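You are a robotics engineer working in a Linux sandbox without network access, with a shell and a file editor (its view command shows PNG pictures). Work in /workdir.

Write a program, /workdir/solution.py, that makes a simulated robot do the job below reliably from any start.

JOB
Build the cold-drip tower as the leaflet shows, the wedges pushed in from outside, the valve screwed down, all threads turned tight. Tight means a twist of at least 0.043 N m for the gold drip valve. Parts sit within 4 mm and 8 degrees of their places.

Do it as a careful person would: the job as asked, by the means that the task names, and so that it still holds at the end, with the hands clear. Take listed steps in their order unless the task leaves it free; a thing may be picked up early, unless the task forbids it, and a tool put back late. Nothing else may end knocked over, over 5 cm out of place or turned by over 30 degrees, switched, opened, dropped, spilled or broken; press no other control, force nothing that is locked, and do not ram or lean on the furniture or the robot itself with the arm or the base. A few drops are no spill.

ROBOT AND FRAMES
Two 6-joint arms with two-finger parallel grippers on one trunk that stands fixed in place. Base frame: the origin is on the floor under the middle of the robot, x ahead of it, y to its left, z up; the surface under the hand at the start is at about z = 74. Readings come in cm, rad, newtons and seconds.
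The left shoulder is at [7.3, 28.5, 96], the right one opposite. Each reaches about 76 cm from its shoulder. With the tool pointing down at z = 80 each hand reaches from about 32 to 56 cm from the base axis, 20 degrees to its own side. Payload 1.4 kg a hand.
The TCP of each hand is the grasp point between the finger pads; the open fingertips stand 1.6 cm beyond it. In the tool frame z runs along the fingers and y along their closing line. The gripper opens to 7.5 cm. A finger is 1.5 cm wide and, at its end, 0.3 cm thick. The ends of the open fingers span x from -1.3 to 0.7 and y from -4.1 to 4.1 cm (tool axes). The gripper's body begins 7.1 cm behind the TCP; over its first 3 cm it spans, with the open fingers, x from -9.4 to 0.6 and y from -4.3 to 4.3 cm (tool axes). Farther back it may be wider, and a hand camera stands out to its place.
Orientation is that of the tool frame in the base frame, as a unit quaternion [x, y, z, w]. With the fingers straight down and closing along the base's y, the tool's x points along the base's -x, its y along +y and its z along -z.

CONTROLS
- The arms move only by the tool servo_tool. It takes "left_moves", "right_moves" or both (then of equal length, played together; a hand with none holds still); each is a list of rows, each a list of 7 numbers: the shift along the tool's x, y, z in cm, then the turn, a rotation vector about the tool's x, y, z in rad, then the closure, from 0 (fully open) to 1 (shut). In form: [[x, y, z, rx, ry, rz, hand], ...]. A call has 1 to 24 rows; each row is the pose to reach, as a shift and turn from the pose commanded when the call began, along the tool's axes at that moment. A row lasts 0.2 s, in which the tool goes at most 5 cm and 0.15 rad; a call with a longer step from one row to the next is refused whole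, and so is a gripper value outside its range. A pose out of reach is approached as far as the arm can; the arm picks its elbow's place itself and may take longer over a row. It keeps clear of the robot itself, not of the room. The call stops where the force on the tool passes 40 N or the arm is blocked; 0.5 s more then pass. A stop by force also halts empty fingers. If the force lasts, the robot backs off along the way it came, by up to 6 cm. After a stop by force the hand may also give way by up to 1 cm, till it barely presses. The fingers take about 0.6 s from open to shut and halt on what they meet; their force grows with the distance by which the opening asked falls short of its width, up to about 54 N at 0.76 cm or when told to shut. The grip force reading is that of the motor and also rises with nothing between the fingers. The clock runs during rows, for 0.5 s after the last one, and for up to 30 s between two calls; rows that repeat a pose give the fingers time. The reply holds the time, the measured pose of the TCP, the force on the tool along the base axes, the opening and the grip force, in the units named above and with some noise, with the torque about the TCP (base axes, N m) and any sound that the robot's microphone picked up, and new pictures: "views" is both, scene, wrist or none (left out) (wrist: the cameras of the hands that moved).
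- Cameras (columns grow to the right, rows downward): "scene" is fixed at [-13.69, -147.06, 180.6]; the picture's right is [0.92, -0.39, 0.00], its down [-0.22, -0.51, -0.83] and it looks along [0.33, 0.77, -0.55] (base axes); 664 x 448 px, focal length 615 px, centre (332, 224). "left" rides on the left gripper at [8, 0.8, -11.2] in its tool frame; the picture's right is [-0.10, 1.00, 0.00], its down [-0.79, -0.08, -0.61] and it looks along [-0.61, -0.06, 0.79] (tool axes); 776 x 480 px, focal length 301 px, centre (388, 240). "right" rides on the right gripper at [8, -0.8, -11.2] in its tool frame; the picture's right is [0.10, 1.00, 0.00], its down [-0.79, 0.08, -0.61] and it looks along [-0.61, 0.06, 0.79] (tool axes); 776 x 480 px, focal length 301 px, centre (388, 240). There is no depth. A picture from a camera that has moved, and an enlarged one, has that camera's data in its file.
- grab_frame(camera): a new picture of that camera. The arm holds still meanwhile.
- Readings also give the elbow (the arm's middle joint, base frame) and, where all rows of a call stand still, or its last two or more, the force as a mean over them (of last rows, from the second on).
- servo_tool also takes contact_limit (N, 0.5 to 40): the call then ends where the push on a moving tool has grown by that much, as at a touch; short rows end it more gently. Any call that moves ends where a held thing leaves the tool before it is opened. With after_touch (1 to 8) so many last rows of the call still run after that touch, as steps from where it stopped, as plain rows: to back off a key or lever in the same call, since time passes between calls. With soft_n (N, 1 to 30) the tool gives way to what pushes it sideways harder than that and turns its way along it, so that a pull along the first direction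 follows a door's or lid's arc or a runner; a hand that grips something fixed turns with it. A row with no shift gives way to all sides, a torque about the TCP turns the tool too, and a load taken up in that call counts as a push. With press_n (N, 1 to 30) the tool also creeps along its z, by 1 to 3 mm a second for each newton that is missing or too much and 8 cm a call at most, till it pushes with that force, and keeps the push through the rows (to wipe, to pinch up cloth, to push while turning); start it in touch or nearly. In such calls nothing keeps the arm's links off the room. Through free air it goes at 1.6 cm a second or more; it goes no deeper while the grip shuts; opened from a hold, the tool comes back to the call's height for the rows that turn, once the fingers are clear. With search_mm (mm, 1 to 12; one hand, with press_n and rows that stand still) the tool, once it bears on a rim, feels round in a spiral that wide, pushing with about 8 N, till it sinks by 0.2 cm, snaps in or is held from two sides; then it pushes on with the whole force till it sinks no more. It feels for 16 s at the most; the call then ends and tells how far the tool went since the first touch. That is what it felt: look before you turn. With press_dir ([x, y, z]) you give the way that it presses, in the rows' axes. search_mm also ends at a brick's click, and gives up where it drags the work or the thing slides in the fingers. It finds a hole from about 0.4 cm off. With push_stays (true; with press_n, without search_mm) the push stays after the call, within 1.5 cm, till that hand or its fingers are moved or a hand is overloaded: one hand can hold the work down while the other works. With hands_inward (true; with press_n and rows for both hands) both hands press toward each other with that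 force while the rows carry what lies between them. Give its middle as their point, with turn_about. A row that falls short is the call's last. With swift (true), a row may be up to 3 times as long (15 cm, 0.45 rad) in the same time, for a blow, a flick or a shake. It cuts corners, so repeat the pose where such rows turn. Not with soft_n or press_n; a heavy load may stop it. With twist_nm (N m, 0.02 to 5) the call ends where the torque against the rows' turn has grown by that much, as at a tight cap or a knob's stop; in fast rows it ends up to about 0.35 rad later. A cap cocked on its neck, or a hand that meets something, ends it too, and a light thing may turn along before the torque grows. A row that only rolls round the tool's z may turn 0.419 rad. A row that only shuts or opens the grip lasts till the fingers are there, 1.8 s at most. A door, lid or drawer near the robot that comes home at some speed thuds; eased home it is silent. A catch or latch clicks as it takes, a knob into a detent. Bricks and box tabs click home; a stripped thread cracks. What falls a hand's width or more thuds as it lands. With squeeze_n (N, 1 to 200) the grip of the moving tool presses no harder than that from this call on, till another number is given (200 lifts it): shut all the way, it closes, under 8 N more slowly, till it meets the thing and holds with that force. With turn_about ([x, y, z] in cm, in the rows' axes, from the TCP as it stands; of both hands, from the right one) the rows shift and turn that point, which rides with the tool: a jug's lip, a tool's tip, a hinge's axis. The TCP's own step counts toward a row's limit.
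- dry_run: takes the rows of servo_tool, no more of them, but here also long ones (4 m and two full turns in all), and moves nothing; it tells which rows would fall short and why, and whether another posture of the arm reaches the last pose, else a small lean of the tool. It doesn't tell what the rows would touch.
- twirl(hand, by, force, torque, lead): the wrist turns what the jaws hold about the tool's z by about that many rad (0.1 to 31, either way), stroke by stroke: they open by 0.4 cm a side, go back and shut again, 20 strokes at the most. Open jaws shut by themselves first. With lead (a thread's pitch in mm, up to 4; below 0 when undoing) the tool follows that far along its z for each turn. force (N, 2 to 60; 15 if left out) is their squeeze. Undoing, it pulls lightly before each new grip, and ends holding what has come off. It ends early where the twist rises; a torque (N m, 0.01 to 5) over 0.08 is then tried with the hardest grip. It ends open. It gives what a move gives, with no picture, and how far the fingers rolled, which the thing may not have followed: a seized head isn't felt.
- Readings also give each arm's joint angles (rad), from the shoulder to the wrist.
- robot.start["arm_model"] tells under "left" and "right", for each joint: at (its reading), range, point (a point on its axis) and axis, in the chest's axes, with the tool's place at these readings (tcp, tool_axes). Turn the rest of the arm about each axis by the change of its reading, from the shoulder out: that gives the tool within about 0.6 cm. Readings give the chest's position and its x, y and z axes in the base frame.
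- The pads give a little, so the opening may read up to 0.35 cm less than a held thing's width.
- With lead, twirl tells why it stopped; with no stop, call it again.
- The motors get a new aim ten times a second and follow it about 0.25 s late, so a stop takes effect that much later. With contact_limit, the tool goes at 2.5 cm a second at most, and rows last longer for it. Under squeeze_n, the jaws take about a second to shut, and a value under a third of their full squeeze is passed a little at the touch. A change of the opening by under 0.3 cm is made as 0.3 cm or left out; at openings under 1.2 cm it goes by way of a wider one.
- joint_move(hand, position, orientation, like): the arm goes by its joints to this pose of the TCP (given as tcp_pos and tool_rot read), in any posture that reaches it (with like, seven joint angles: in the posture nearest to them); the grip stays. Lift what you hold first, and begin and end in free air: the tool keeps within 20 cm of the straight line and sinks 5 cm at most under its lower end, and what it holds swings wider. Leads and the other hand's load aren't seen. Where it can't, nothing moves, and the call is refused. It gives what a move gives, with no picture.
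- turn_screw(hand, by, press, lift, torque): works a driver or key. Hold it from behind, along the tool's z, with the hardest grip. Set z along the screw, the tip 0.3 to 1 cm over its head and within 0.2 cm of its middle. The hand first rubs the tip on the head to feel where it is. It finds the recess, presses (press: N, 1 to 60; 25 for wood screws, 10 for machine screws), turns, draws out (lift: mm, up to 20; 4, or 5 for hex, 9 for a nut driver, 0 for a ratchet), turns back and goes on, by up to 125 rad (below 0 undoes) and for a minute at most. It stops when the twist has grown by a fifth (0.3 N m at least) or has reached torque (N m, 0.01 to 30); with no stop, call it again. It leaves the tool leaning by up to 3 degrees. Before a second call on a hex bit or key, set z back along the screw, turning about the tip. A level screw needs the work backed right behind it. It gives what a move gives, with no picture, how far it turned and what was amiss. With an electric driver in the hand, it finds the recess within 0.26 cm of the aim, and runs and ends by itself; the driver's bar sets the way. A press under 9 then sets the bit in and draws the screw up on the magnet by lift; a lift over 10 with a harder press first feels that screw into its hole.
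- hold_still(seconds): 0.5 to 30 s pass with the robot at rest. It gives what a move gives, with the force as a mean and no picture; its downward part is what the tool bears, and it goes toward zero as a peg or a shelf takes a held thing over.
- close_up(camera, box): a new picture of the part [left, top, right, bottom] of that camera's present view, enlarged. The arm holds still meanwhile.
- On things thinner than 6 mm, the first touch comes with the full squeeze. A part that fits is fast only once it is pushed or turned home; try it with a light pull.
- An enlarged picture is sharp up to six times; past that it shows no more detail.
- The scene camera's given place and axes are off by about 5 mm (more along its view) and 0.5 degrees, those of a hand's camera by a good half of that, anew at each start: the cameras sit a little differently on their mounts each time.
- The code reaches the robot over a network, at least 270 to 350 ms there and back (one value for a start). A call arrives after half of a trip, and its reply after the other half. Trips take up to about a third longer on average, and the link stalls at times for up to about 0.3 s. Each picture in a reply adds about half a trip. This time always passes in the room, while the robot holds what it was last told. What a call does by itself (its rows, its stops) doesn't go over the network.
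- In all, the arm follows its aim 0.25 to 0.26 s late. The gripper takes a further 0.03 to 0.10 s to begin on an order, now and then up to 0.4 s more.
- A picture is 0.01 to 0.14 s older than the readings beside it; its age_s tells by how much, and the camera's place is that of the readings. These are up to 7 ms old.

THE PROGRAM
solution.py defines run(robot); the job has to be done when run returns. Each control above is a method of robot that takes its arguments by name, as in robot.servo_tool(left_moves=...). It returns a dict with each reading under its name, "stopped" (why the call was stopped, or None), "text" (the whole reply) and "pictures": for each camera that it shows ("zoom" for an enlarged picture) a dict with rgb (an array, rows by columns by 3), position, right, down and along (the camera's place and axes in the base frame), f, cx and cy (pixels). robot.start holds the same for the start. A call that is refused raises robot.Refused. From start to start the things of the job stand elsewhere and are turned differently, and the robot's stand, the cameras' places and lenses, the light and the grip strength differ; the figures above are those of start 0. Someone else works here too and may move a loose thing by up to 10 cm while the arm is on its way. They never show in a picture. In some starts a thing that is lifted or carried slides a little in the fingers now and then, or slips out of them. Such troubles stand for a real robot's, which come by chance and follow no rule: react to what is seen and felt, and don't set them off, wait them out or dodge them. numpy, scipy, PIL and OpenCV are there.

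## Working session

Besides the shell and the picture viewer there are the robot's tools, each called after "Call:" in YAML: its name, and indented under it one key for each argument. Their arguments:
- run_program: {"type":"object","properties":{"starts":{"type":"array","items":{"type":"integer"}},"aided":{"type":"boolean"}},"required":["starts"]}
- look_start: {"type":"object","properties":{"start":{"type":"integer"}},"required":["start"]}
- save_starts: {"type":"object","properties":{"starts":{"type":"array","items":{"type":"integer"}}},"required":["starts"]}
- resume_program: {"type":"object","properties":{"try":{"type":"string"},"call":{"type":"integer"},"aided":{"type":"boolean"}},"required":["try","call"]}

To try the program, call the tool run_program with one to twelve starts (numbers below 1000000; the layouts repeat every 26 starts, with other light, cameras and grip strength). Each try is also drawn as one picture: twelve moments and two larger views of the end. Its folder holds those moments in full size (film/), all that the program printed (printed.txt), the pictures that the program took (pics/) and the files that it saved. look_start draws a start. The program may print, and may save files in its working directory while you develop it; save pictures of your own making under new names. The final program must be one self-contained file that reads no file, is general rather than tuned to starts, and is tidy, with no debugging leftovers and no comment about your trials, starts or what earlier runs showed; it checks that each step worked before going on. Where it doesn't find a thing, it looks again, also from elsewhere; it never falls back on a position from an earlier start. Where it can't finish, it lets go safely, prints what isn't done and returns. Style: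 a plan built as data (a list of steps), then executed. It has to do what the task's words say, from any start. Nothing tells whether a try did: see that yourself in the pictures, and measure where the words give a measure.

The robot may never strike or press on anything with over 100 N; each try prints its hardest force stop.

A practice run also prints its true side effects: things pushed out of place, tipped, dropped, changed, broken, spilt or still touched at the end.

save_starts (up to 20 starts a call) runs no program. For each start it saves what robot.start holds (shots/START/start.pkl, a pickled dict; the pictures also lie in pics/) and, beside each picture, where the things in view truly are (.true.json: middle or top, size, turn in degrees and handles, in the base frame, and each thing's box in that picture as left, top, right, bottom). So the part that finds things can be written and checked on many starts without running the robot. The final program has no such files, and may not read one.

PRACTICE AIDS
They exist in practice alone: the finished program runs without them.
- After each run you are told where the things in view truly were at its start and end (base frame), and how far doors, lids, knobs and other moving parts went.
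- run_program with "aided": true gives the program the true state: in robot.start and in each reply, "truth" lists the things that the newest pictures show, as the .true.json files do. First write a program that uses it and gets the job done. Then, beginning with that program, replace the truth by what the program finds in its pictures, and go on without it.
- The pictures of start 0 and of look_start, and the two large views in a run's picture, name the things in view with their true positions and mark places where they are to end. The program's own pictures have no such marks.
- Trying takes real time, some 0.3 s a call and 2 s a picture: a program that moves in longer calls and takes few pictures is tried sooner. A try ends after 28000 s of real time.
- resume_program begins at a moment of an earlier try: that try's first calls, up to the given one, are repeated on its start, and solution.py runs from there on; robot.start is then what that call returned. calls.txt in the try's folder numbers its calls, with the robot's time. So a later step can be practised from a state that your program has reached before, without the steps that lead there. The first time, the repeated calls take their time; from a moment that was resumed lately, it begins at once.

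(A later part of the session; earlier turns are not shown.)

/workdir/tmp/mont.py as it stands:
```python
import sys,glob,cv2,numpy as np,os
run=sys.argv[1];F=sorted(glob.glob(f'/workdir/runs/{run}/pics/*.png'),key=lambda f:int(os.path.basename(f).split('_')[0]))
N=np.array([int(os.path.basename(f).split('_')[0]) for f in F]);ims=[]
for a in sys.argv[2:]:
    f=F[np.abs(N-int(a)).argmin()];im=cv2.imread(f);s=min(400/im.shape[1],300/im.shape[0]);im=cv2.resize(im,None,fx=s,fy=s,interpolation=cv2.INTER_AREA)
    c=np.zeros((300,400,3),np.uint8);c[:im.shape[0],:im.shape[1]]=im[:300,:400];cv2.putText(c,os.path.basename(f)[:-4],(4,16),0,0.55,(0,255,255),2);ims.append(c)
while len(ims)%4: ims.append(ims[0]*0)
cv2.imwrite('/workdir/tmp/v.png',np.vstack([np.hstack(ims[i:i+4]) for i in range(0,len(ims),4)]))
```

Call:
run_program:
  starts: [162,163,164,165,166,167,168,169,170,171,172,173]

```text
start 162: the program ran to its end; ended at 2208 s after 1341 calls; force stops 0; side effects: none; picture: runs/057_start162/film.png
truly, at the start (base frame, cm): walnut tower base middle [65.4, 11.7, 75.0], turned -88.0 degrees; walnut upright middle [58.2, 40.6, 86.3], turned -93.0 degrees; bamboo wedge middle [43.6, -13.1, 74.9], turned -64.0 degrees; walnut upright middle [57.8, 31.6, 86.3], turned -93.0 degrees; bamboo wedge middle [55.9, 17.4, 74.9], turned -88.0 degrees; short walnut shelf middle [35.9, 43.3, 75.2], turned 80.0 degrees; long walnut shelf middle [38.1, 12.5, 74.6], turned 64.0 degrees; gold drip dish middle [35.7, -3.4, 74.7], turned 171.0 degrees; small glass carafe middle [38.4, -22.3, 77.1], turned -42.0 degrees; white carafe collar middle [48.4, -23.6, 74.9], turned 173.0 degrees; short brewing glass middle [52.1, 0.3, 76.6], turned -86.0 degrees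; steel tea basket middle [50.9, -32.7, 76.3], turned -78.0 degrees; white drip spreader middle [52.0, -14.7, 75.0], turned 130.0 degrees; tall blue water glass middle [68.2, -29.4, 77.7], turned 103.0 degrees; round walnut lid middle [69.2, -20.1, 74.8], turned -60.0 degrees; gold drip valve middle [49.9, -44.4, 74.8], turned -145.0 degrees
truly, at the end (base frame, cm): walnut tower base middle [35.4, 12.0, 75.0], turned -90.0 degrees; walnut upright middle [35.5, 19.2, 86.3], turned -91.0 degrees; bamboo wedge middle [35.5, 19.6, 97.1], turned 89.0 degrees; walnut upright middle [35.4, 4.8, 86.3], turned -90.0 degrees; bamboo wedge middle [35.3, 4.4, 97.1], turned -90.0 degrees; short walnut shelf middle [35.4, 12.0, 86.2], turned -90.0 degrees; long walnut shelf middle [35.4, 12.0, 95.6], turned 89.0 degrees; short brewing glass middle [35.4, 11.9, 86.9], turned -132.0 degrees; steel tea basket middle [35.5, 11.9, 88.1], turned 10.0 degrees; white drip spreader middle [35.5, 11.8, 90.8], turned -141.0 degrees; tall blue water glass middle [35.4, 12.2, 97.4], turned 48.0 degrees; round walnut lid middle [35.4, 12.1, 101.3], turned -145.0 degrees; gold drip valve middle [35.4, 12.2, 99.6], turned 110.0 degrees; beech shelf rest middle [43.1, 30.0, 74.6], turned -90.0 degrees

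start 163: the program ran to its end; ended at 2442 s after 1408 calls; force stops 0; side effects: none; picture: runs/057_start163/film.png
truly, at the start (base frame, cm): walnut tower base middle [47.2, -14.8, 75.0], turned -93.0 degrees; walnut upright middle [62.3, 27.0, 86.3], turned -62.0 degrees; bamboo wedge middle [32.6, -14.7, 74.9], turned 115.0 degrees; walnut upright middle [66.5, 19.1, 86.3], turned -62.0 degrees; bamboo wedge middle [57.5, -15.5, 74.9], turned -165.0 degrees; short walnut shelf middle [33.3, 4.2, 75.5], turned 99.0 degrees; long walnut shelf middle [33.1, 30.7, 74.6], turned 101.0 degrees; gold drip dish middle [55.5, 1.5, 74.7], turned 173.0 degrees; small glass carafe middle [28.9, -43.9, 77.1], turned -19.0 degrees; white carafe collar middle [29.3, -31.8, 74.9], turned 30.0 degrees; short brewing glass middle [50.6, -38.4, 76.6], turned 159.0 degrees; steel tea basket middle [60.4, -32.3, 76.3], turned 47.0 degrees; white drip spreader middle [39.4, -57.6, 75.0], turned -109.0 degrees; tall blue water glass middle [29.1, -22.8, 77.7], turned 50.0 degrees; round walnut lid middle [38.9, -38.5, 74.8], turned -51.0 degrees; gold drip valve middle [28.1, -52.5, 74.8], turned -163.0 degrees
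truly, at the end (base frame, cm): walnut tower base middle [39.7, -12.0, 75.0], turned -141.0 degrees; walnut upright middle [34.1, -16.5, 86.3], turned -141.0 degrees; bamboo wedge middle [45.6, -7.2, 97.1], turned 39.0 degrees; walnut upright middle [45.3, -7.4, 86.3], turned -141.0 degrees; bamboo wedge middle [33.8, -16.8, 97.1], turned -141.0 degrees; short walnut shelf middle [39.7, -12.0, 86.2], turned 39.0 degrees; long walnut shelf middle [39.6, -12.0, 95.6], turned 39.0 degrees; short brewing glass middle [39.7, -11.9, 86.9], turned -177.0 degrees; steel tea basket middle [39.7, -12.0, 88.1], turned 86.0 degrees; white drip spreader middle [39.6, -11.9, 90.8], turned -10.0 degrees; tall blue water glass middle [39.6, -12.0, 97.4], turned 170.0 degrees; round walnut lid middle [39.6, -12.1, 101.3], turned -141.0 degrees; gold drip valve middle [39.6, -12.0, 99.6], turned 18.0 degrees; beech valve rest middle [53.6, -49.0, 78.1], turned -90.0 degrees
blue glass: the blue glass has slipped

start 164: the program ran to its end; ended at 1464 s after 979 calls; force stops 0; side effects: none; picture: runs/057_start164/film.png
truly, at the start (base frame, cm): walnut tower base middle [59.7, 5.9, 75.0], turned -119.0 degrees; walnut upright middle [71.8, 41.2, 86.3], turned -90.0 degrees; bamboo wedge middle [42.3, 5.8, 74.9], turned -161.0 degrees; walnut upright middle [71.7, 32.2, 86.3], turned -90.0 degrees; bamboo wedge middle [41.3, -28.8, 74.9], turned 81.0 degrees; short walnut shelf middle [35.2, 30.5, 75.8], turned 101.0 degrees; long walnut shelf middle [47.4, 33.6, 75.8], turned 80.0 degrees; gold drip dish middle [35.5, -4.9, 74.7], turned -180.0 degrees; small glass carafe middle [38.8, -44.9, 77.1], turned -132.0 degrees; white carafe collar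 middle [49.8, -27.9, 74.9], turned -25.0 degrees; short brewing glass middle [32.5, -29.2, 76.6], turned 22.0 degrees; steel tea basket middle [59.8, -17.0, 76.3], turned 162.0 degrees; white drip spreader middle [50.3, -39.1, 75.0], turned 116.0 degrees; tall blue water glass middle [50.4, -48.6, 77.7], turned -66.0 degrees; round walnut lid middle [68.0, -12.2, 74.8], turned -97.0 degrees; gold drip valve middle [45.7, -9.4, 74.8], turned 147.0 degrees
truly, at the end (base frame, cm): walnut tower base middle [41.2, 1.2, 75.0], turned -160.0 degrees; walnut upright middle [41.2, 1.2, 85.0], turned -160.0 degrees; bamboo wedge middle [44.2, 11.4, 74.9], turned -167.0 degrees; walnut upright middle [33.8, -1.5, 86.3], turned -160.0 degrees; bamboo wedge middle [41.3, -28.8, 74.9], turned 81.0 degrees; short walnut shelf middle [35.2, 30.5, 75.8], turned 101.0 degrees; long walnut shelf middle [47.4, 33.6, 75.8], turned 80.0 degrees; gold drip dish middle [38.0, -36.4, 74.8], turned 29.0 degrees; small glass carafe middle [38.8, -44.9, 77.1], turned -132.0 degrees; white carafe collar middle [49.8, -27.9, 74.9], turned -25.0 degrees; steel tea basket middle [59.8, -17.0, 76.3], turned 162.0 degrees; white drip spreader middle [50.3, -39.1, 75.0], turned 116.0 degrees; tall blue water glass middle [50.4, -48.6, 77.7], turned -66.0 degrees; round walnut lid middle [68.0, -12.2, 74.8], turned -97.0 degrees; gold drip valve middle [45.7, -9.4, 74.8], turned 147.0 degrees; beech shelf rest middle [41.2, 32.9, 74.6], turned -91.0 degrees
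set the base: the wedge is not where it was
second upright: the upright does not go into its place
second upright: the upright is not to be seen in its place
second upright: the upright is not to be seen
Not done: second upright, dish, carafe, collar, short shelf, brewing glass, basket, spreader, long shelf, first wedge, press the first wedge home, second wedge, press the second wedge home, blue glass, lid, valve, screw the valve down, see to the first wedge, see to the second wedge

start 165: the program ran to its end; ended at 2494 s after 1526 calls; force stops 0; side effects: none; picture: runs/057_start165/film.png
truly, at the start (base frame, cm): walnut tower base middle [31.9, 5.2, 75.0], turned -167.0 degrees; walnut upright middle [46.0, 38.3, 86.3], turned -81.0 degrees; walnut upright middle [47.4, 29.4, 86.3], turned -81.0 degrees; bamboo wedge middle [28.1, -5.3, 74.9], turned 7.0 degrees; short walnut shelf middle [24.5, 27.9, 75.8], turned -98.0 degrees; long walnut shelf middle [33.4, 26.7, 75.8], turned -98.0 degrees; gold drip dish middle [22.5, -20.3, 74.7], turned -19.0 degrees; small glass carafe middle [40.2, -31.1, 77.1], turned -129.0 degrees; white carafe collar middle [30.9, -11.1, 74.9], turned -155.0 degrees; short brewing glass middle [51.3, -15.9, 76.6], turned -56.0 degrees; steel tea basket middle [54.8, -29.2, 76.3], turned 26.0 degrees; white drip spreader middle [42.5, -8.3, 75.0], turned 176.0 degrees; tall blue water glass middle [35.0, -49.7, 77.7], turned -6.0 degrees; round walnut lid middle [32.6, -22.8, 74.8], turned -84.0 degrees; gold drip valve middle [21.9, -43.1, 74.8], turned 178.0 degrees; beech shelf rest middle [29.0, 27.3, 74.6], turned -98.0 degrees
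truly, at the end (base frame, cm): walnut tower base middle [31.8, 5.3, 75.0], turned -168.0 degrees; walnut upright middle [24.8, 3.8, 86.3], turned -167.0 degrees; bamboo wedge middle [39.3, 6.9, 97.1], turned 12.0 degrees; walnut upright middle [38.9, 6.8, 86.3], turned -168.0 degrees; bamboo wedge middle [24.4, 3.7, 97.1], turned -167.0 degrees; short walnut shelf middle [31.8, 5.3, 86.2], turned -168.0 degrees; long walnut shelf middle [31.8, 5.3, 95.6], turned -168.0 degrees; gold drip dish middle [31.8, 5.3, 76.2], turned -135.0 degrees; small glass carafe middle [31.8, 5.4, 79.0], turned 34.0 degrees; short brewing glass middle [31.8, 5.3, 86.9], turned -119.0 degrees; steel tea basket middle [31.8, 5.4, 88.1], turned 35.0 degrees; white drip spreader middle [31.8, 5.3, 90.8], turned 170.0 degrees; tall blue water glass middle [31.7, 5.4, 97.4], turned -27.0 degrees; round walnut lid middle [31.8, 5.3, 101.3], turned 148.0 degrees; gold drip valve middle [31.7, 5.4, 99.6], turned 50.0 degrees; beech shelf rest middle [29.0, 27.3, 74.6], turned -98.0 degrees
brewing glass: the blue glass has been moved
second wedge: the wedge has slipped
valve: the valve has slipped

start 166: the program ran to its end; ended at 2414 s after 1413 calls; force stops 0; side effects: none; picture: runs/057_start166/film.png
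truly, at the start (base frame, cm): walnut tower base middle [44.1, -8.9, 75.0], turned 152.0 degrees; walnut upright middle [51.6, 21.8, 86.3], turned -83.0 degrees; bamboo wedge middle [26.5, -9.2, 74.9], turned 177.0 degrees; walnut upright middle [52.7, 12.9, 86.3], turned -83.0 degrees; bamboo wedge middle [51.7, -26.2, 74.9], turned 39.0 degrees; short walnut shelf middle [23.7, 9.7, 75.6], turned -110.0 degrees; long walnut shelf middle [38.4, 20.7, 75.4], turned -114.0 degrees; gold drip dish middle [36.8, -40.2, 74.7], turned -45.0 degrees; small glass carafe middle [20.7, -46.3, 77.1], turned -168.0 degrees; white carafe collar middle [52.2, -64.7, 74.9], turned -100.0 degrees; short brewing glass middle [44.8, -30.0, 76.6], turned -89.0 degrees; steel tea basket middle [58.7, -44.1, 76.3], turned -2.0 degrees; white drip spreader middle [40.5, -49.6, 75.0], turned -157.0 degrees; tall blue water glass middle [28.4, -26.9, 77.7], turned 106.0 degrees; round walnut lid middle [32.5, -59.1, 74.8], turned 170.0 degrees; gold drip valve middle [54.4, -34.0, 74.8], turned -105.0 degrees
truly, at the end (base frame, cm): walnut tower base middle [35.2, -11.8, 75.0], turned 60.0 degrees; walnut upright middle [31.6, -18.0, 86.3], turned -120.0 degrees; bamboo wedge middle [39.1, -5.2, 97.1], turned 60.0 degrees; walnut upright middle [38.9, -5.6, 86.3], turned -120.0 degrees; bamboo wedge middle [31.4, -18.4, 97.1], turned -120.0 degrees; short walnut shelf middle [35.3, -11.8, 86.2], turned 60.0 degrees; long walnut shelf middle [35.2, -11.8, 95.6], turned -120.0 degrees; gold drip dish middle [35.2, -11.9, 76.2], turned 16.0 degrees; small glass carafe middle [35.1, -11.9, 79.0], turned -46.0 degrees; white carafe collar middle [35.2, -11.8, 82.1], turned -99.0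 degrees; short brewing glass middle [35.2, -11.7, 86.9], turned 165.0 degrees; steel tea basket middle [35.2, -11.7, 88.1], turned 87.0 degrees; white drip spreader middle [35.3, -11.6, 90.8], turned -68.0 degrees; tall blue water glass middle [35.2, -11.7, 97.4], turned -31.0 degrees; round walnut lid middle [35.2, -11.8, 101.3], turned 77.0 degrees; gold drip valve middle [35.2, -11.7, 99.6], turned 83.0 degrees
basket: the wedge has been moved

start 167: the program ran to its end; ended at 2232 s after 1316 calls; force stops 0; side effects: none; picture: runs/057_start167/film.png
truly, at the start (base frame, cm): walnut tower base middle [61.3, -2.2, 75.0], turned -88.0 degrees; walnut upright middle [57.6, 31.3, 86.3], turned -82.0 degrees; bamboo wedge middle [30.7, -7.1, 74.9], turned 131.0 degrees; walnut upright middle [58.8, 22.4, 86.3], turned -82.0 degrees; bamboo wedge middle [54.5, -33.7, 74.9], turned -75.0 degrees; short walnut shelf middle [34.1, 18.6, 75.6], turned -115.0 degrees; long walnut shelf middle [47.6, 20.0, 75.8], turned -90.0 degrees; gold drip dish middle [43.3, -27.7, 74.7], turned -107.0 degrees; small glass carafe middle [60.9, -52.8, 77.1], turned -131.0 degrees; white carafe collar middle [39.0, -52.6, 74.9], turned 70.0 degrees; short brewing glass middle [56.5, -25.8, 76.6], turned -138.0 degrees; steel tea basket middle [48.6, -12.1, 76.3], turned -150.0 degrees; white drip spreader middle [48.2, -44.3, 75.0], turned 13.0 degrees; tall blue water glass middle [67.3, -42.7, 77.7], turned 46.0 degrees; round walnut lid middle [80.0, -28.3, 74.8], turned -97.0 degrees; gold drip valve middle [29.7, -41.3, 74.8], turned -148.0 degrees
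truly, at the end (base frame, cm): walnut tower base middle [36.7, -2.2, 75.0], turned -109.0 degrees; walnut upright middle [34.3, -9.0, 86.3], turned -109.0 degrees; bamboo wedge middle [39.2, 5.0, 97.1], turned 71.0 degrees; walnut upright middle [39.1, 4.6, 86.3], turned -109.0 degrees; bamboo wedge middle [34.2, -9.4, 97.1], turned -109.0 degrees; short walnut shelf middle [36.7, -2.2, 86.2], turned -109.0 degrees; long walnut shelf middle [36.7, -2.2, 95.6], turned -109.0 degrees; gold drip dish middle [36.6, -2.4, 76.2], turned 150.0 degrees; short brewing glass middle [36.9, -2.2, 86.9], turned 129.0 degrees; steel tea basket middle [36.9, -2.2, 88.1], turned -107.0 degrees; white drip spreader middle [37.0, -2.1, 90.8], turned 130.0 degrees; tall blue water glass middle [36.8, -2.2, 97.4], turned -111.0 degrees; round walnut lid middle [36.8, -2.3, 101.3], turned 81.0 degrees; gold drip valve middle [36.8, -2.2, 99.6], turned -27.0 degrees
draw in what is out of reach: the lid is not where it was

start 168: the program ran to its end; ended at 2424 s after 1410 calls; force stops 0; side effects: none; picture: runs/057_start168/film.png
truly, at the start (base frame, cm): walnut tower base middle [48.4, 14.8, 75.0], turned -87.0 degrees; walnut upright middle [70.3, 53.7, 86.3], turned -107.0 degrees; bamboo wedge middle [52.2, 36.5, 74.9], turned -134.0 degrees; walnut upright middle [67.6, 45.1, 86.3], turned -107.0 degrees; bamboo wedge middle [37.9, 15.1, 74.9], turned -33.0 degrees; short walnut shelf middle [26.2, 41.3, 75.5], turned 100.0 degrees; long walnut shelf middle [37.3, 44.9, 75.8], turned -93.0 degrees; gold drip dish middle [30.6, 5.7, 74.7], turned 77.0 degrees; small glass carafe middle [34.4, 26.3, 77.1], turned -137.0 degrees; white carafe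 collar middle [39.4, -17.5, 74.9], turned 145.0 degrees; short brewing glass middle [27.4, 16.2, 76.6], turned -141.0 degrees; steel tea basket middle [50.7, -4.9, 76.3], turned -110.0 degrees; white drip spreader middle [60.4, 1.7, 75.0], turned 173.0 degrees; tall blue water glass middle [27.8, -26.3, 77.7], turned 174.0 degrees; round walnut lid middle [29.7, -14.7, 74.8], turned 135.0 degrees; gold drip valve middle [37.0, -1.1, 74.8], turned 58.0 degrees
truly, at the end (base frame, cm): walnut tower base middle [33.2, -10.5, 75.0], turned 0.0 degrees; walnut upright middle [40.5, -10.4, 86.3], turned 179.0 degrees; bamboo wedge middle [25.7, -10.4, 97.1], turned 180.0 degrees; walnut upright middle [26.1, -10.4, 86.3], turned 180.0 degrees; bamboo wedge middle [40.9, -10.4, 97.1], turned 0.0 degrees; short walnut shelf middle [33.3, -10.4, 86.2], turned 0.0 degrees; long walnut shelf middle [33.3, -10.4, 95.6], turned 0.0 degrees; gold drip dish middle [33.1, -10.5, 76.2], turned -147.0 degrees; small glass carafe middle [33.1, -10.6, 79.0], turned -152.0 degrees; short brewing glass middle [33.2, -10.4, 86.9], turned 173.0 degrees; steel tea basket middle [33.3, -10.4, 88.1], turned -96.0 degrees; white drip spreader middle [33.2, -10.4, 90.8], turned 128.0 degrees; tall blue water glass middle [33.2, -10.4, 97.4], turned -30.0 degrees; round walnut lid middle [33.3, -10.4, 101.3], turned -1.0 degrees; gold drip valve middle [33.2, -10.4, 99.6], turned 134.0 degrees; beech shelf rest middle [32.9, 45.2, 74.6], turned -93.0 degrees
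set the base: the lid has slipped
long shelf: the long shelf has slipped

start 169: the program ran to its end; ended at 2283 s after 1353 calls; force stops 0; side effects: none; picture: runs/057_start169/film.png
truly, at the start (base frame, cm): walnut tower base middle [33.7, -11.9, 75.0], turned -9.0 degrees; walnut upright middle [59.1, 23.2, 86.3], turned -129.0 degrees; bamboo wedge middle [26.1, -1.1, 74.9], turned 16.0 degrees; walnut upright middle [53.5, 16.2, 86.3], turned -129.0 degrees; bamboo wedge middle [49.4, -11.2, 74.9], turned 151.0 degrees; short walnut shelf middle [29.7, 17.7, 75.8], turned -104.0 degrees; long walnut shelf middle [41.0, 12.0, 75.8], turned -105.0 degrees; gold drip dish middle [50.8, -42.9, 74.7], turned 90.0 degrees; small glass carafe middle [28.9, -41.4, 77.1], turned -71.0 degrees; white carafe collar middle [35.6, -52.9, 74.9], turned -97.0 degrees; short brewing glass middle [25.0, -25.6, 76.6], turned 28.0 degrees; steel tea basket middle [39.7, -44.3, 76.3], turned -90.0 degrees; white drip spreader middle [59.0, -54.6, 75.0], turned -127.0 degrees; tall blue water glass middle [48.5, -33.6, 77.7], turned 11.0 degrees; round walnut lid middle [32.8, -65.2, 74.8], turned 73.0 degrees; gold drip valve middle [53.3, -18.1, 74.8], turned 123.0 degrees
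truly, at the end (base frame, cm): walnut tower base middle [32.8, -15.3, 75.0], turned -1.0 degrees; walnut upright middle [39.9, -15.4, 86.3], turned 179.0 degrees; bamboo wedge middle [40.4, -15.4, 97.1], turned -1.0 degrees; walnut upright middle [25.5, -15.1, 86.3], turned 179.0 degrees; bamboo wedge middle [25.1, -15.1, 97.1], turned 179.0 degrees; short walnut shelf middle [32.8, -15.3, 86.2], turned 179.0 degrees; long walnut shelf middle [32.7, -15.3, 95.6], turned 178.0 degrees; short brewing glass middle [32.7, -15.2, 86.9], turned 13.0 degrees; steel tea basket middle [32.7, -15.1, 88.1], turned -105.0 degrees; white drip spreader middle [32.7, -15.1, 90.8], turned -84.0 degrees; tall blue water glass middle [32.6, -15.3, 97.4], turned 31.0 degrees; round walnut lid middle [32.6, -15.3, 101.3], turned -178.0 degrees; gold drip valve middle [32.6, -15.3, 99.6], turned -67.0 degrees; beech valve rest middle [48.6, -54.0, 78.1], turned -90.0 degrees
press the second wedge home: the wedge does not sit in its place
lid: the lid is not where it was

start 170: the program ran to its end; ended at 2453 s after 1444 calls; force stops 0; side effects: none; picture: runs/057_start170/film.png
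truly, at the start (base frame, cm): walnut tower base middle [55.0, 5.9, 75.0], turned 77.0 degrees; walnut upright middle [56.7, 34.1, 86.3], turned -103.0 degrees; bamboo wedge middle [28.7, 7.5, 74.9], turned 102.0 degrees; walnut upright middle [54.8, 25.3, 86.3], turned -103.0 degrees; bamboo wedge middle [36.4, 9.4, 74.9], turned -82.0 degrees; short walnut shelf middle [28.6, 30.4, 75.8], turned -94.0 degrees; long walnut shelf middle [40.9, 29.6, 75.8], turned -85.0 degrees; gold drip dish middle [35.4, 1.2, 74.7], turned 5.0 degrees; small glass carafe middle [52.2, -28.5, 77.1], turned 71.0 degrees; white carafe collar middle [74.2, -27.9, 74.9], turned -34.0 degrees; short brewing glass middle [63.4, -23.8, 76.6], turned -174.0 degrees; steel tea basket middle [61.3, -34.2, 76.3], turned 82.0 degrees; white drip spreader middle [29.5, -22.5, 75.0], turned -107.0 degrees; tall blue water glass middle [45.2, -20.1, 77.7], turned 3.0 degrees; round walnut lid middle [41.7, -7.7, 74.8], turned -13.0 degrees; gold drip valve middle [25.8, -40.2, 74.8], turned -179.0 degrees
truly, at the end (base frame, cm): walnut tower base middle [35.2, -10.1, 75.0], turned 20.0 degrees; walnut upright middle [42.0, -7.6, 86.3], turned -160.0 degrees; bamboo wedge middle [42.4, -7.5, 97.1], turned 20.0 degrees; walnut upright middle [28.5, -12.5, 86.3], turned -161.0 degrees; bamboo wedge middle [28.0, -12.6, 97.1], turned -161.0 degrees; short walnut shelf middle [35.2, -10.0, 86.2], turned -160.0 degrees; long walnut shelf middle [35.2, -10.0, 95.6], turned 20.0 degrees; gold drip dish middle [35.1, -10.1, 76.2], turned -35.0 degrees; small glass carafe middle [35.1, -10.2, 79.0], turned 151.0 degrees; white carafe collar middle [35.1, -10.2, 82.1], turned 76.0 degrees; short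 brewing glass middle [35.2, -10.0, 86.9], turned -169.0 degrees; steel tea basket middle [35.2, -10.0, 88.1], turned 101.0 degrees; white drip spreader middle [35.2, -10.1, 90.8], turned -162.0 degrees; tall blue water glass middle [35.1, -10.1, 97.4], turned -119.0 degrees; round walnut lid middle [35.1, -10.1, 101.3], turned -76.0 degrees; gold drip valve middle [35.1, -10.1, 99.6], turned 122.0 degrees
set the base: the lid is not where it was
brewing glass: the brewing glass is not to be seen in the fingers

start 171: the program ran to its end; ended at 2240 s after 1472 calls; force stops 0; side effects: none; picture: runs/057_start171/film.png
truly, at the start (base frame, cm): walnut tower base middle [45.2, 3.7, 75.0], turned -175.0 degrees; walnut upright middle [61.2, 44.6, 86.3], turned -69.0 degrees; bamboo wedge middle [44.6, -17.5, 74.9], turned 179.0 degrees; walnut upright middle [64.4, 36.2, 86.3], turned -69.0 degrees; bamboo wedge middle [29.5, 9.2, 74.9], turned 14.0 degrees; short walnut shelf middle [29.8, 39.1, 75.5], turned -95.0 degrees; long walnut shelf middle [37.8, 30.7, 75.8], turned -95.0 degrees; gold drip dish middle [46.9, -40.5, 74.7], turned -139.0 degrees; small glass carafe middle [31.1, -33.5, 77.1], turned 14.0 degrees; white carafe collar middle [26.5, -25.7, 74.9], turned 71.0 degrees; short brewing glass middle [34.9, -22.8, 76.6], turned -124.0 degrees; steel tea basket middle [54.2, -12.9, 76.3], turned -131.0 degrees; white drip spreader middle [68.2, -34.4, 75.0], turned 35.0 degrees; tall blue water glass middle [46.9, 19.5, 77.7], turned -154.0 degrees; round walnut lid middle [33.9, -12.9, 74.8], turned -178.0 degrees; gold drip valve middle [40.8, -38.9, 74.8], turned -108.0 degrees
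truly, at the end (base frame, cm): walnut tower base middle [38.3, 1.5, 75.0], turned -111.0 degrees; walnut upright middle [35.7, -5.3, 86.3], turned -111.0 degrees; bamboo wedge middle [35.6, -5.6, 97.1], turned -111.0 degrees; walnut upright middle [40.8, 8.2, 86.3], turned -111.0 degrees; bamboo wedge middle [41.0, 8.6, 97.1], turned 69.0 degrees; short walnut shelf middle [38.3, 1.5, 86.2], turned -111.0 degrees; long walnut shelf middle [38.3, 1.5, 95.6], turned 69.0 degrees; gold drip dish middle [38.1, 1.4, 76.2], turned 125.0 degrees; small glass carafe middle [38.2, 1.4, 79.0], turned -89.0 degrees; short brewing glass middle [38.3, 1.6, 86.9], turned 126.0 degrees; steel tea basket middle [38.4, 1.6, 88.1], turned -76.0 degrees; white drip spreader middle [38.4, 1.6, 90.8], turned 29.0 degrees; tall blue water glass middle [38.3, 1.6, 97.4], turned 58.0 degrees; round walnut lid middle [38.3, 1.6, 101.3], turned 32.0 degrees; gold drip valve middle [38.3, 1.6, 99.6], turned 142.0 degrees; beech shelf rest middle [37.2, 33.8, 74.6], turned -95.0 degrees
brewing glass: the brewing glass is not to be seen in the fingers
valve: the valve has slipped

start 172: the program ran to its end; ended at 2203 s after 1284 calls; force stops 0; side effects: none; picture: runs/057_start172/film.png
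truly, at the start (base frame, cm): walnut tower base middle [43.2, -8.3, 75.0], turned 32.0 degrees; walnut upright middle [56.3, 17.0, 86.3], turned -92.0 degrees; bamboo wedge middle [27.3, -6.6, 74.9], turned 108.0 degrees; walnut upright middle [56.0, 8.0, 86.3], turned -92.0 degrees; bamboo wedge middle [59.3, -24.3, 74.9], turned 124.0 degrees; short walnut shelf middle [30.6, 15.6, 75.5], turned -103.0 degrees; long walnut shelf middle [44.1, 21.2, 75.8], turned -77.0 degrees; gold drip dish middle [28.5, -51.9, 74.7], turned -28.0 degrees; small glass carafe middle [25.7, -26.3, 77.1], turned -159.0 degrees; white carafe collar middle [51.3, -52.4, 74.9], turned 46.0 degrees; short brewing glass middle [37.5, -24.9, 76.6], turned 133.0 degrees; steel tea basket middle [48.0, -24.7, 76.3], turned 14.0 degrees; white drip spreader middle [37.6, -38.5, 75.0], turned 30.0 degrees; tall blue water glass middle [63.9, -36.2, 77.7], turned -59.0 degrees; round walnut lid middle [59.9, -2.6, 74.8], turned 12.0 degrees; gold drip valve middle [49.7, -37.6, 75.3], turned 60.0 degrees
truly, at the end (base frame, cm): walnut tower base middle [33.8, -6.2, 75.0], turned 10.0 degrees; walnut upright middle [26.7, -7.3, 86.3], turned -171.0 degrees; bamboo wedge middle [41.4, -4.9, 97.1], turned 9.0 degrees; walnut upright middle [41.0, -5.0, 86.3], turned -171.0 degrees; bamboo wedge middle [26.3, -7.3, 97.1], turned -171.0 degrees; short walnut shelf middle [33.8, -6.1, 86.2], turned -171.0 degrees; long walnut shelf middle [33.8, -6.1, 95.6], turned 9.0 degrees; gold drip dish middle [33.8, -6.2, 76.2], turned 178.0 degrees; small glass carafe middle [33.8, -6.2, 79.0], turned -178.0 degrees; short brewing glass middle [33.9, -6.2, 86.9], turned 142.0 degrees; steel tea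 basket middle [33.9, -6.1, 88.1], turned 9.0 degrees; white drip spreader middle [33.9, -6.0, 90.8], turned 145.0 degrees; tall blue water glass middle [33.7, -6.1, 97.4], turned 179.0 degrees; round walnut lid middle [33.7, -6.2, 101.3], turned -125.0 degrees; gold drip valve middle [33.7, -6.1, 99.6], turned 157.0 degrees; beech valve rest middle [53.4, -43.1, 78.1], turned -122.0 degrees

start 173: the program ran to its end; ended at 2755 s after 1763 calls; force stops 0; side effects: none; picture: runs/057_start173/film.png
truly, at the start (base frame, cm): walnut tower base middle [38.7, -11.0, 75.0], turned -172.0 degrees; walnut upright middle [63.3, 31.8, 86.3], turned -96.0 degrees; bamboo wedge middle [35.9, 11.4, 74.9], turned 154.0 degrees; walnut upright middle [62.4, 22.8, 86.3], turned -96.0 degrees; bamboo wedge middle [44.4, 8.4, 74.9], turned -69.0 degrees; short walnut shelf middle [24.8, 7.2, 75.3], turned -107.0 degrees; long walnut shelf middle [45.3, 30.8, 74.6], turned 131.0 degrees; gold drip dish middle [39.1, -40.6, 74.7], turned -78.0 degrees; small glass carafe middle [29.1, -40.9, 77.1], turned 160.0 degrees; white carafe collar middle [65.3, -42.7, 74.9], turned -134.0 degrees; short brewing glass middle [29.4, -25.4, 76.6], turned 59.0 degrees; steel tea basket middle [53.4, -24.6, 76.3], turned -50.0 degrees; white drip spreader middle [40.2, -51.3, 75.0], turned 27.0 degrees; tall blue water glass middle [43.8, -24.7, 77.7], turned -155.0 degrees; round walnut lid middle [58.1, -52.1, 74.8], turned -137.0 degrees; gold drip valve middle [38.3, -32.7, 74.8], turned -141.0 degrees
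truly, at the end (base frame, cm): walnut tower base middle [34.2, -6.2, 75.0], turned 89.0 degrees; walnut upright middle [34.3, 1.0, 86.3], turned -91.0 degrees; bamboo wedge middle [34.3, 1.4, 97.1], turned 89.0 degrees; walnut upright middle [34.1, -13.4, 86.3], turned -91.0 degrees; bamboo wedge middle [34.1, -13.8, 97.1], turned -93.0 degrees; short walnut shelf middle [34.2, -6.1, 86.2], turned -91.0 degrees; long walnut shelf middle [34.1, -6.1, 95.6], turned 89.0 degrees; gold drip dish middle [34.1, -6.3, 76.2], turned 29.0 degrees; small glass carafe middle [34.0, -6.3, 79.0], turned 110.0 degrees; white carafe collar middle [34.0, -6.3, 82.1], turned -122.0 degrees; short brewing glass middle [34.1, -6.2, 86.9], turned 58.0 degrees; steel tea basket middle [34.1, -6.3, 88.1], turned 35.0 degrees; white drip spreader middle [34.2, -6.3, 90.8], turned 130.0 degrees; tall blue water glass middle [34.0, -6.2, 97.4], turned 132.0 degrees; round walnut lid middle [34.1, -6.2, 101.3], turned 164.0 degrees; gold drip valve middle [34.0, -6.2, 99.6], turned 83.0 degrees
set the base: the base is not where it was
second upright: the upright does not go into its place
second upright: the upright does not go into its place
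second upright: the upright does not go into its place
```

```bash
cd /workdir; python3 - <<'E'
import cv2,numpy as np
im=cv2.imread('/workdir/runs/057_start172/film.png');print(im.shape)
E
ls runs/057_start164/film runs/057_start172/film | tr '\n' ' '; ls runs/057_start164/pics | grep png | grep -v zoom | tr '\n' ' '
```

```text
(1000, 1280, 3)
runs/057_start164/film: 00_0s.png 01_46s.png 02_93s.png 03_148s.png 04_258s.png 05_399s.png 06_618s.png 07_764s.png 08_945s.png 09_1163s.png 10_1299s.png 11_1464s.png  runs/057_start172/film: 00_0s.png 01_42s.png 02_90s.png 03_188s.png 04_337s.png 05_525s.png 06_729s.png 07_899s.png 08_1110s.png 09_1517s.png 10_1867s.png 11_2203s.png 000_left.png 000_right.png 000_scene.png 005_scene.png 011_scene.png 071_left.png 1003_scene.png 1005_left.png 1007_right.png 1009_left.png 1011_right.png 1014_left.png 1018_right.png 1020_left.png 1022_right.png 1024_left.png 1027_left.png 1029_left.png 1034_right.png 103_right.png 123_left.png 134_right.png 146_left.png 160_right.png 162_left.png 165_right.png 167_left.png 172_right.png 182_right.png 193_scene.png 197_right.png 218_right.png 238_left.png 257_left.png 261_left.png 264_left.png 266_left.png 268_left.png 271_left.png 274_left.png 281_left.png 283_left.png 285_left.png 287_left.png 289_left.png 294_left.png 297_left.png 298_left.png 306_right.png 331_left.png 337_left.png 340_left.png 344_left.png 347_left.png 348_left.png 356_right.png 655_left.png 659_left.png 661_right.png 662_left.png 730_left.png 733_left.png 736_left.png 739_left.png 742_left.png 745_left.png 748_left.png 751_left.png 754_left.png 757_left.png 760_left.png 763_left.png 766_left.png 770_left.png 773_left.png 776_left.png 779_left.png 782_left.png 785_left.png 788_left.png 791_left.png 794_left.png 797_left.png 800_left.png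 803_left.png 806_left.png 809_left.png 812_left.png 816_left.png 819_left.png 822_left.png 825_left.png 828_left.png 831_left.png 834_left.png 837_left.png 840_left.png 843_left.png 846_left.png 849_left.png 852_left.png 855_left.png 858_left.png 861_left.png 864_left.png 868_left.png 871_left.png 874_left.png 877_left.png 880_left.png 883_left.png 886_left.png 889_left.png 892_left.png 895_left.png 898_left.png 901_left.png 904_left.png 907_left.png 910_left.png 913_left.png 917_left.png 922_left.png 927_left.png 932_right.png 939_left.png 940_scene.png 944_scene.png 946_left.png 948_right.png 950_left.png 952_right.png 954_left.png 958_right.png 961_left.png 964_right.png 966_left.png 968_right.png 969_left.png 970_scene.png 974_scene.png 976_left.png 978_right.png 980_right.png 982_left.png 986_right.png 988_left.png 990_left.png 992_left.png 994_right.png 996_left.png 998_right.png 
```

View /workdir/runs/057_start172/film.png

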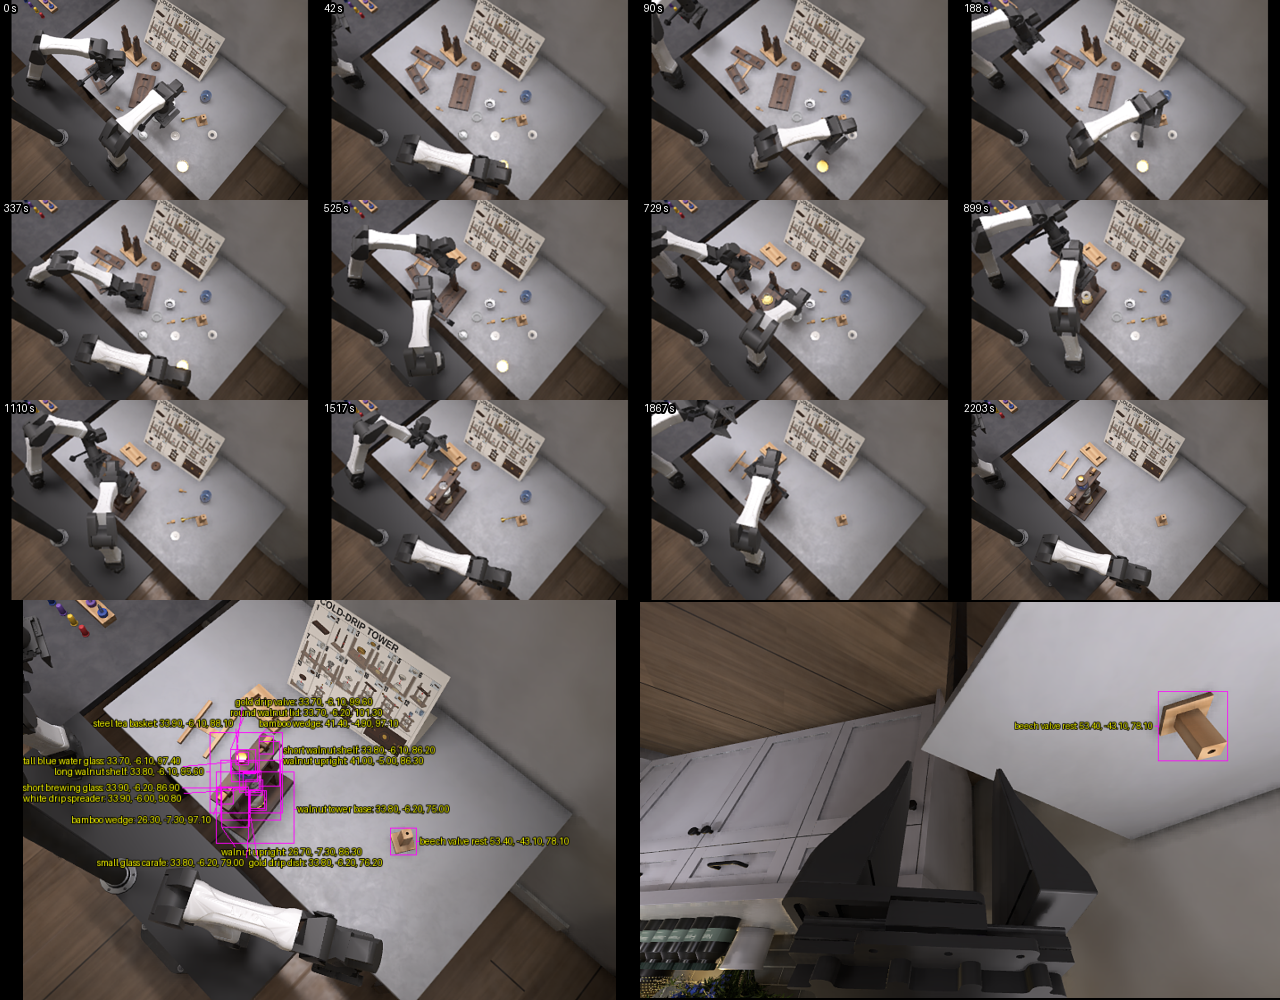

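```bash
cd /workdir && cat > tmp/q80.py <<'E'
import json,glob,cv2,numpy as np,os
C={162:(35.4,12),163:(39.7,-12),165:(31.8,5.3),166:(35.2,-11.8),167:(36.7,-2.2),168:(33.2,-10.5),169:(32.8,-15.3),170:(35.2,-10.1),171:(38.3,1.5),172:(33.8,-6.2),173:(34.2,-6.2)}
Y={162:-90,163:-141,165:-168,166:60,167:-109,168:0,169:-1,170:20,171:-111,172:10,173:89}
ims=[]
for s,c in C.items():
    F=sorted(glob.glob(f'runs/057_start{s}/pics/*.json'),key=lambda f:int(os.path.basename(f).split('_')[0]));best=None;P=np.array([*c,80.0])
    for k,f in enumerate(F):
        if k<0.55*len(F): continue
        j=json.load(open(f));d=P-np.array(j['position']);z=d@j['along'];n=np.linalg.norm(d)
        if z<5: continue
        u,v=j['cx']+j['f']*(d@j['right'])/z,j['cy']+j['f']*(d@j['down'])/z;r=j['f']*5/z
        side=abs(d[:2]@[-np.sin(np.radians(Y[s])),np.cos(np.radians(Y[s]))])/n
        if r*.7<u<776-r*.7 and r*.7<v<300 and side>0.55 and n<70 and (v<170 or abs(u-388)>150):
            m=side+0.7*k/len(F)
            if not best or m>best[0]: best=(m,f,u,v,r,k/len(F))
    if not best: print('none',s);continue
    _,f,u,v,r,q=best;im=cv2.imread(f[:-5]+'.png');im=cv2.getRectSubPix(im,(int(2.6*r),int(2.6*r)),(u,v));im=cv2.resize(im,(300,300),interpolation=cv2.INTER_CUBIC)[::-1,::-1].copy()
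    cv2.putText(im,f'{s} {q:.0%}',(4,18),0,0.6,(0,255,255),2);ims.append(im)
for f in ('01_42s','11_2203s'):
    im=cv2.imread(f'runs/057_start172/film/{f}.png');ims.append(cv2.resize(im[210:270,372:432],(300,300),interpolation=cv2.INTER_CUBIC))
while len(ims)%5: ims.append(ims[0]*0)
cv2.imwrite('tmp/w.png',np.vstack([np.hstack(ims[i:i+5]) for i in range(0,len(ims),5)]))
E
python3 tmp/q80.py; python3 tmp/mont.py 057_start164 344 347 356 358 361 380 400 450 500 560 600 650 655 659 661 662 665 670 700 730 800 880 913 922
```

```text
none 171
```

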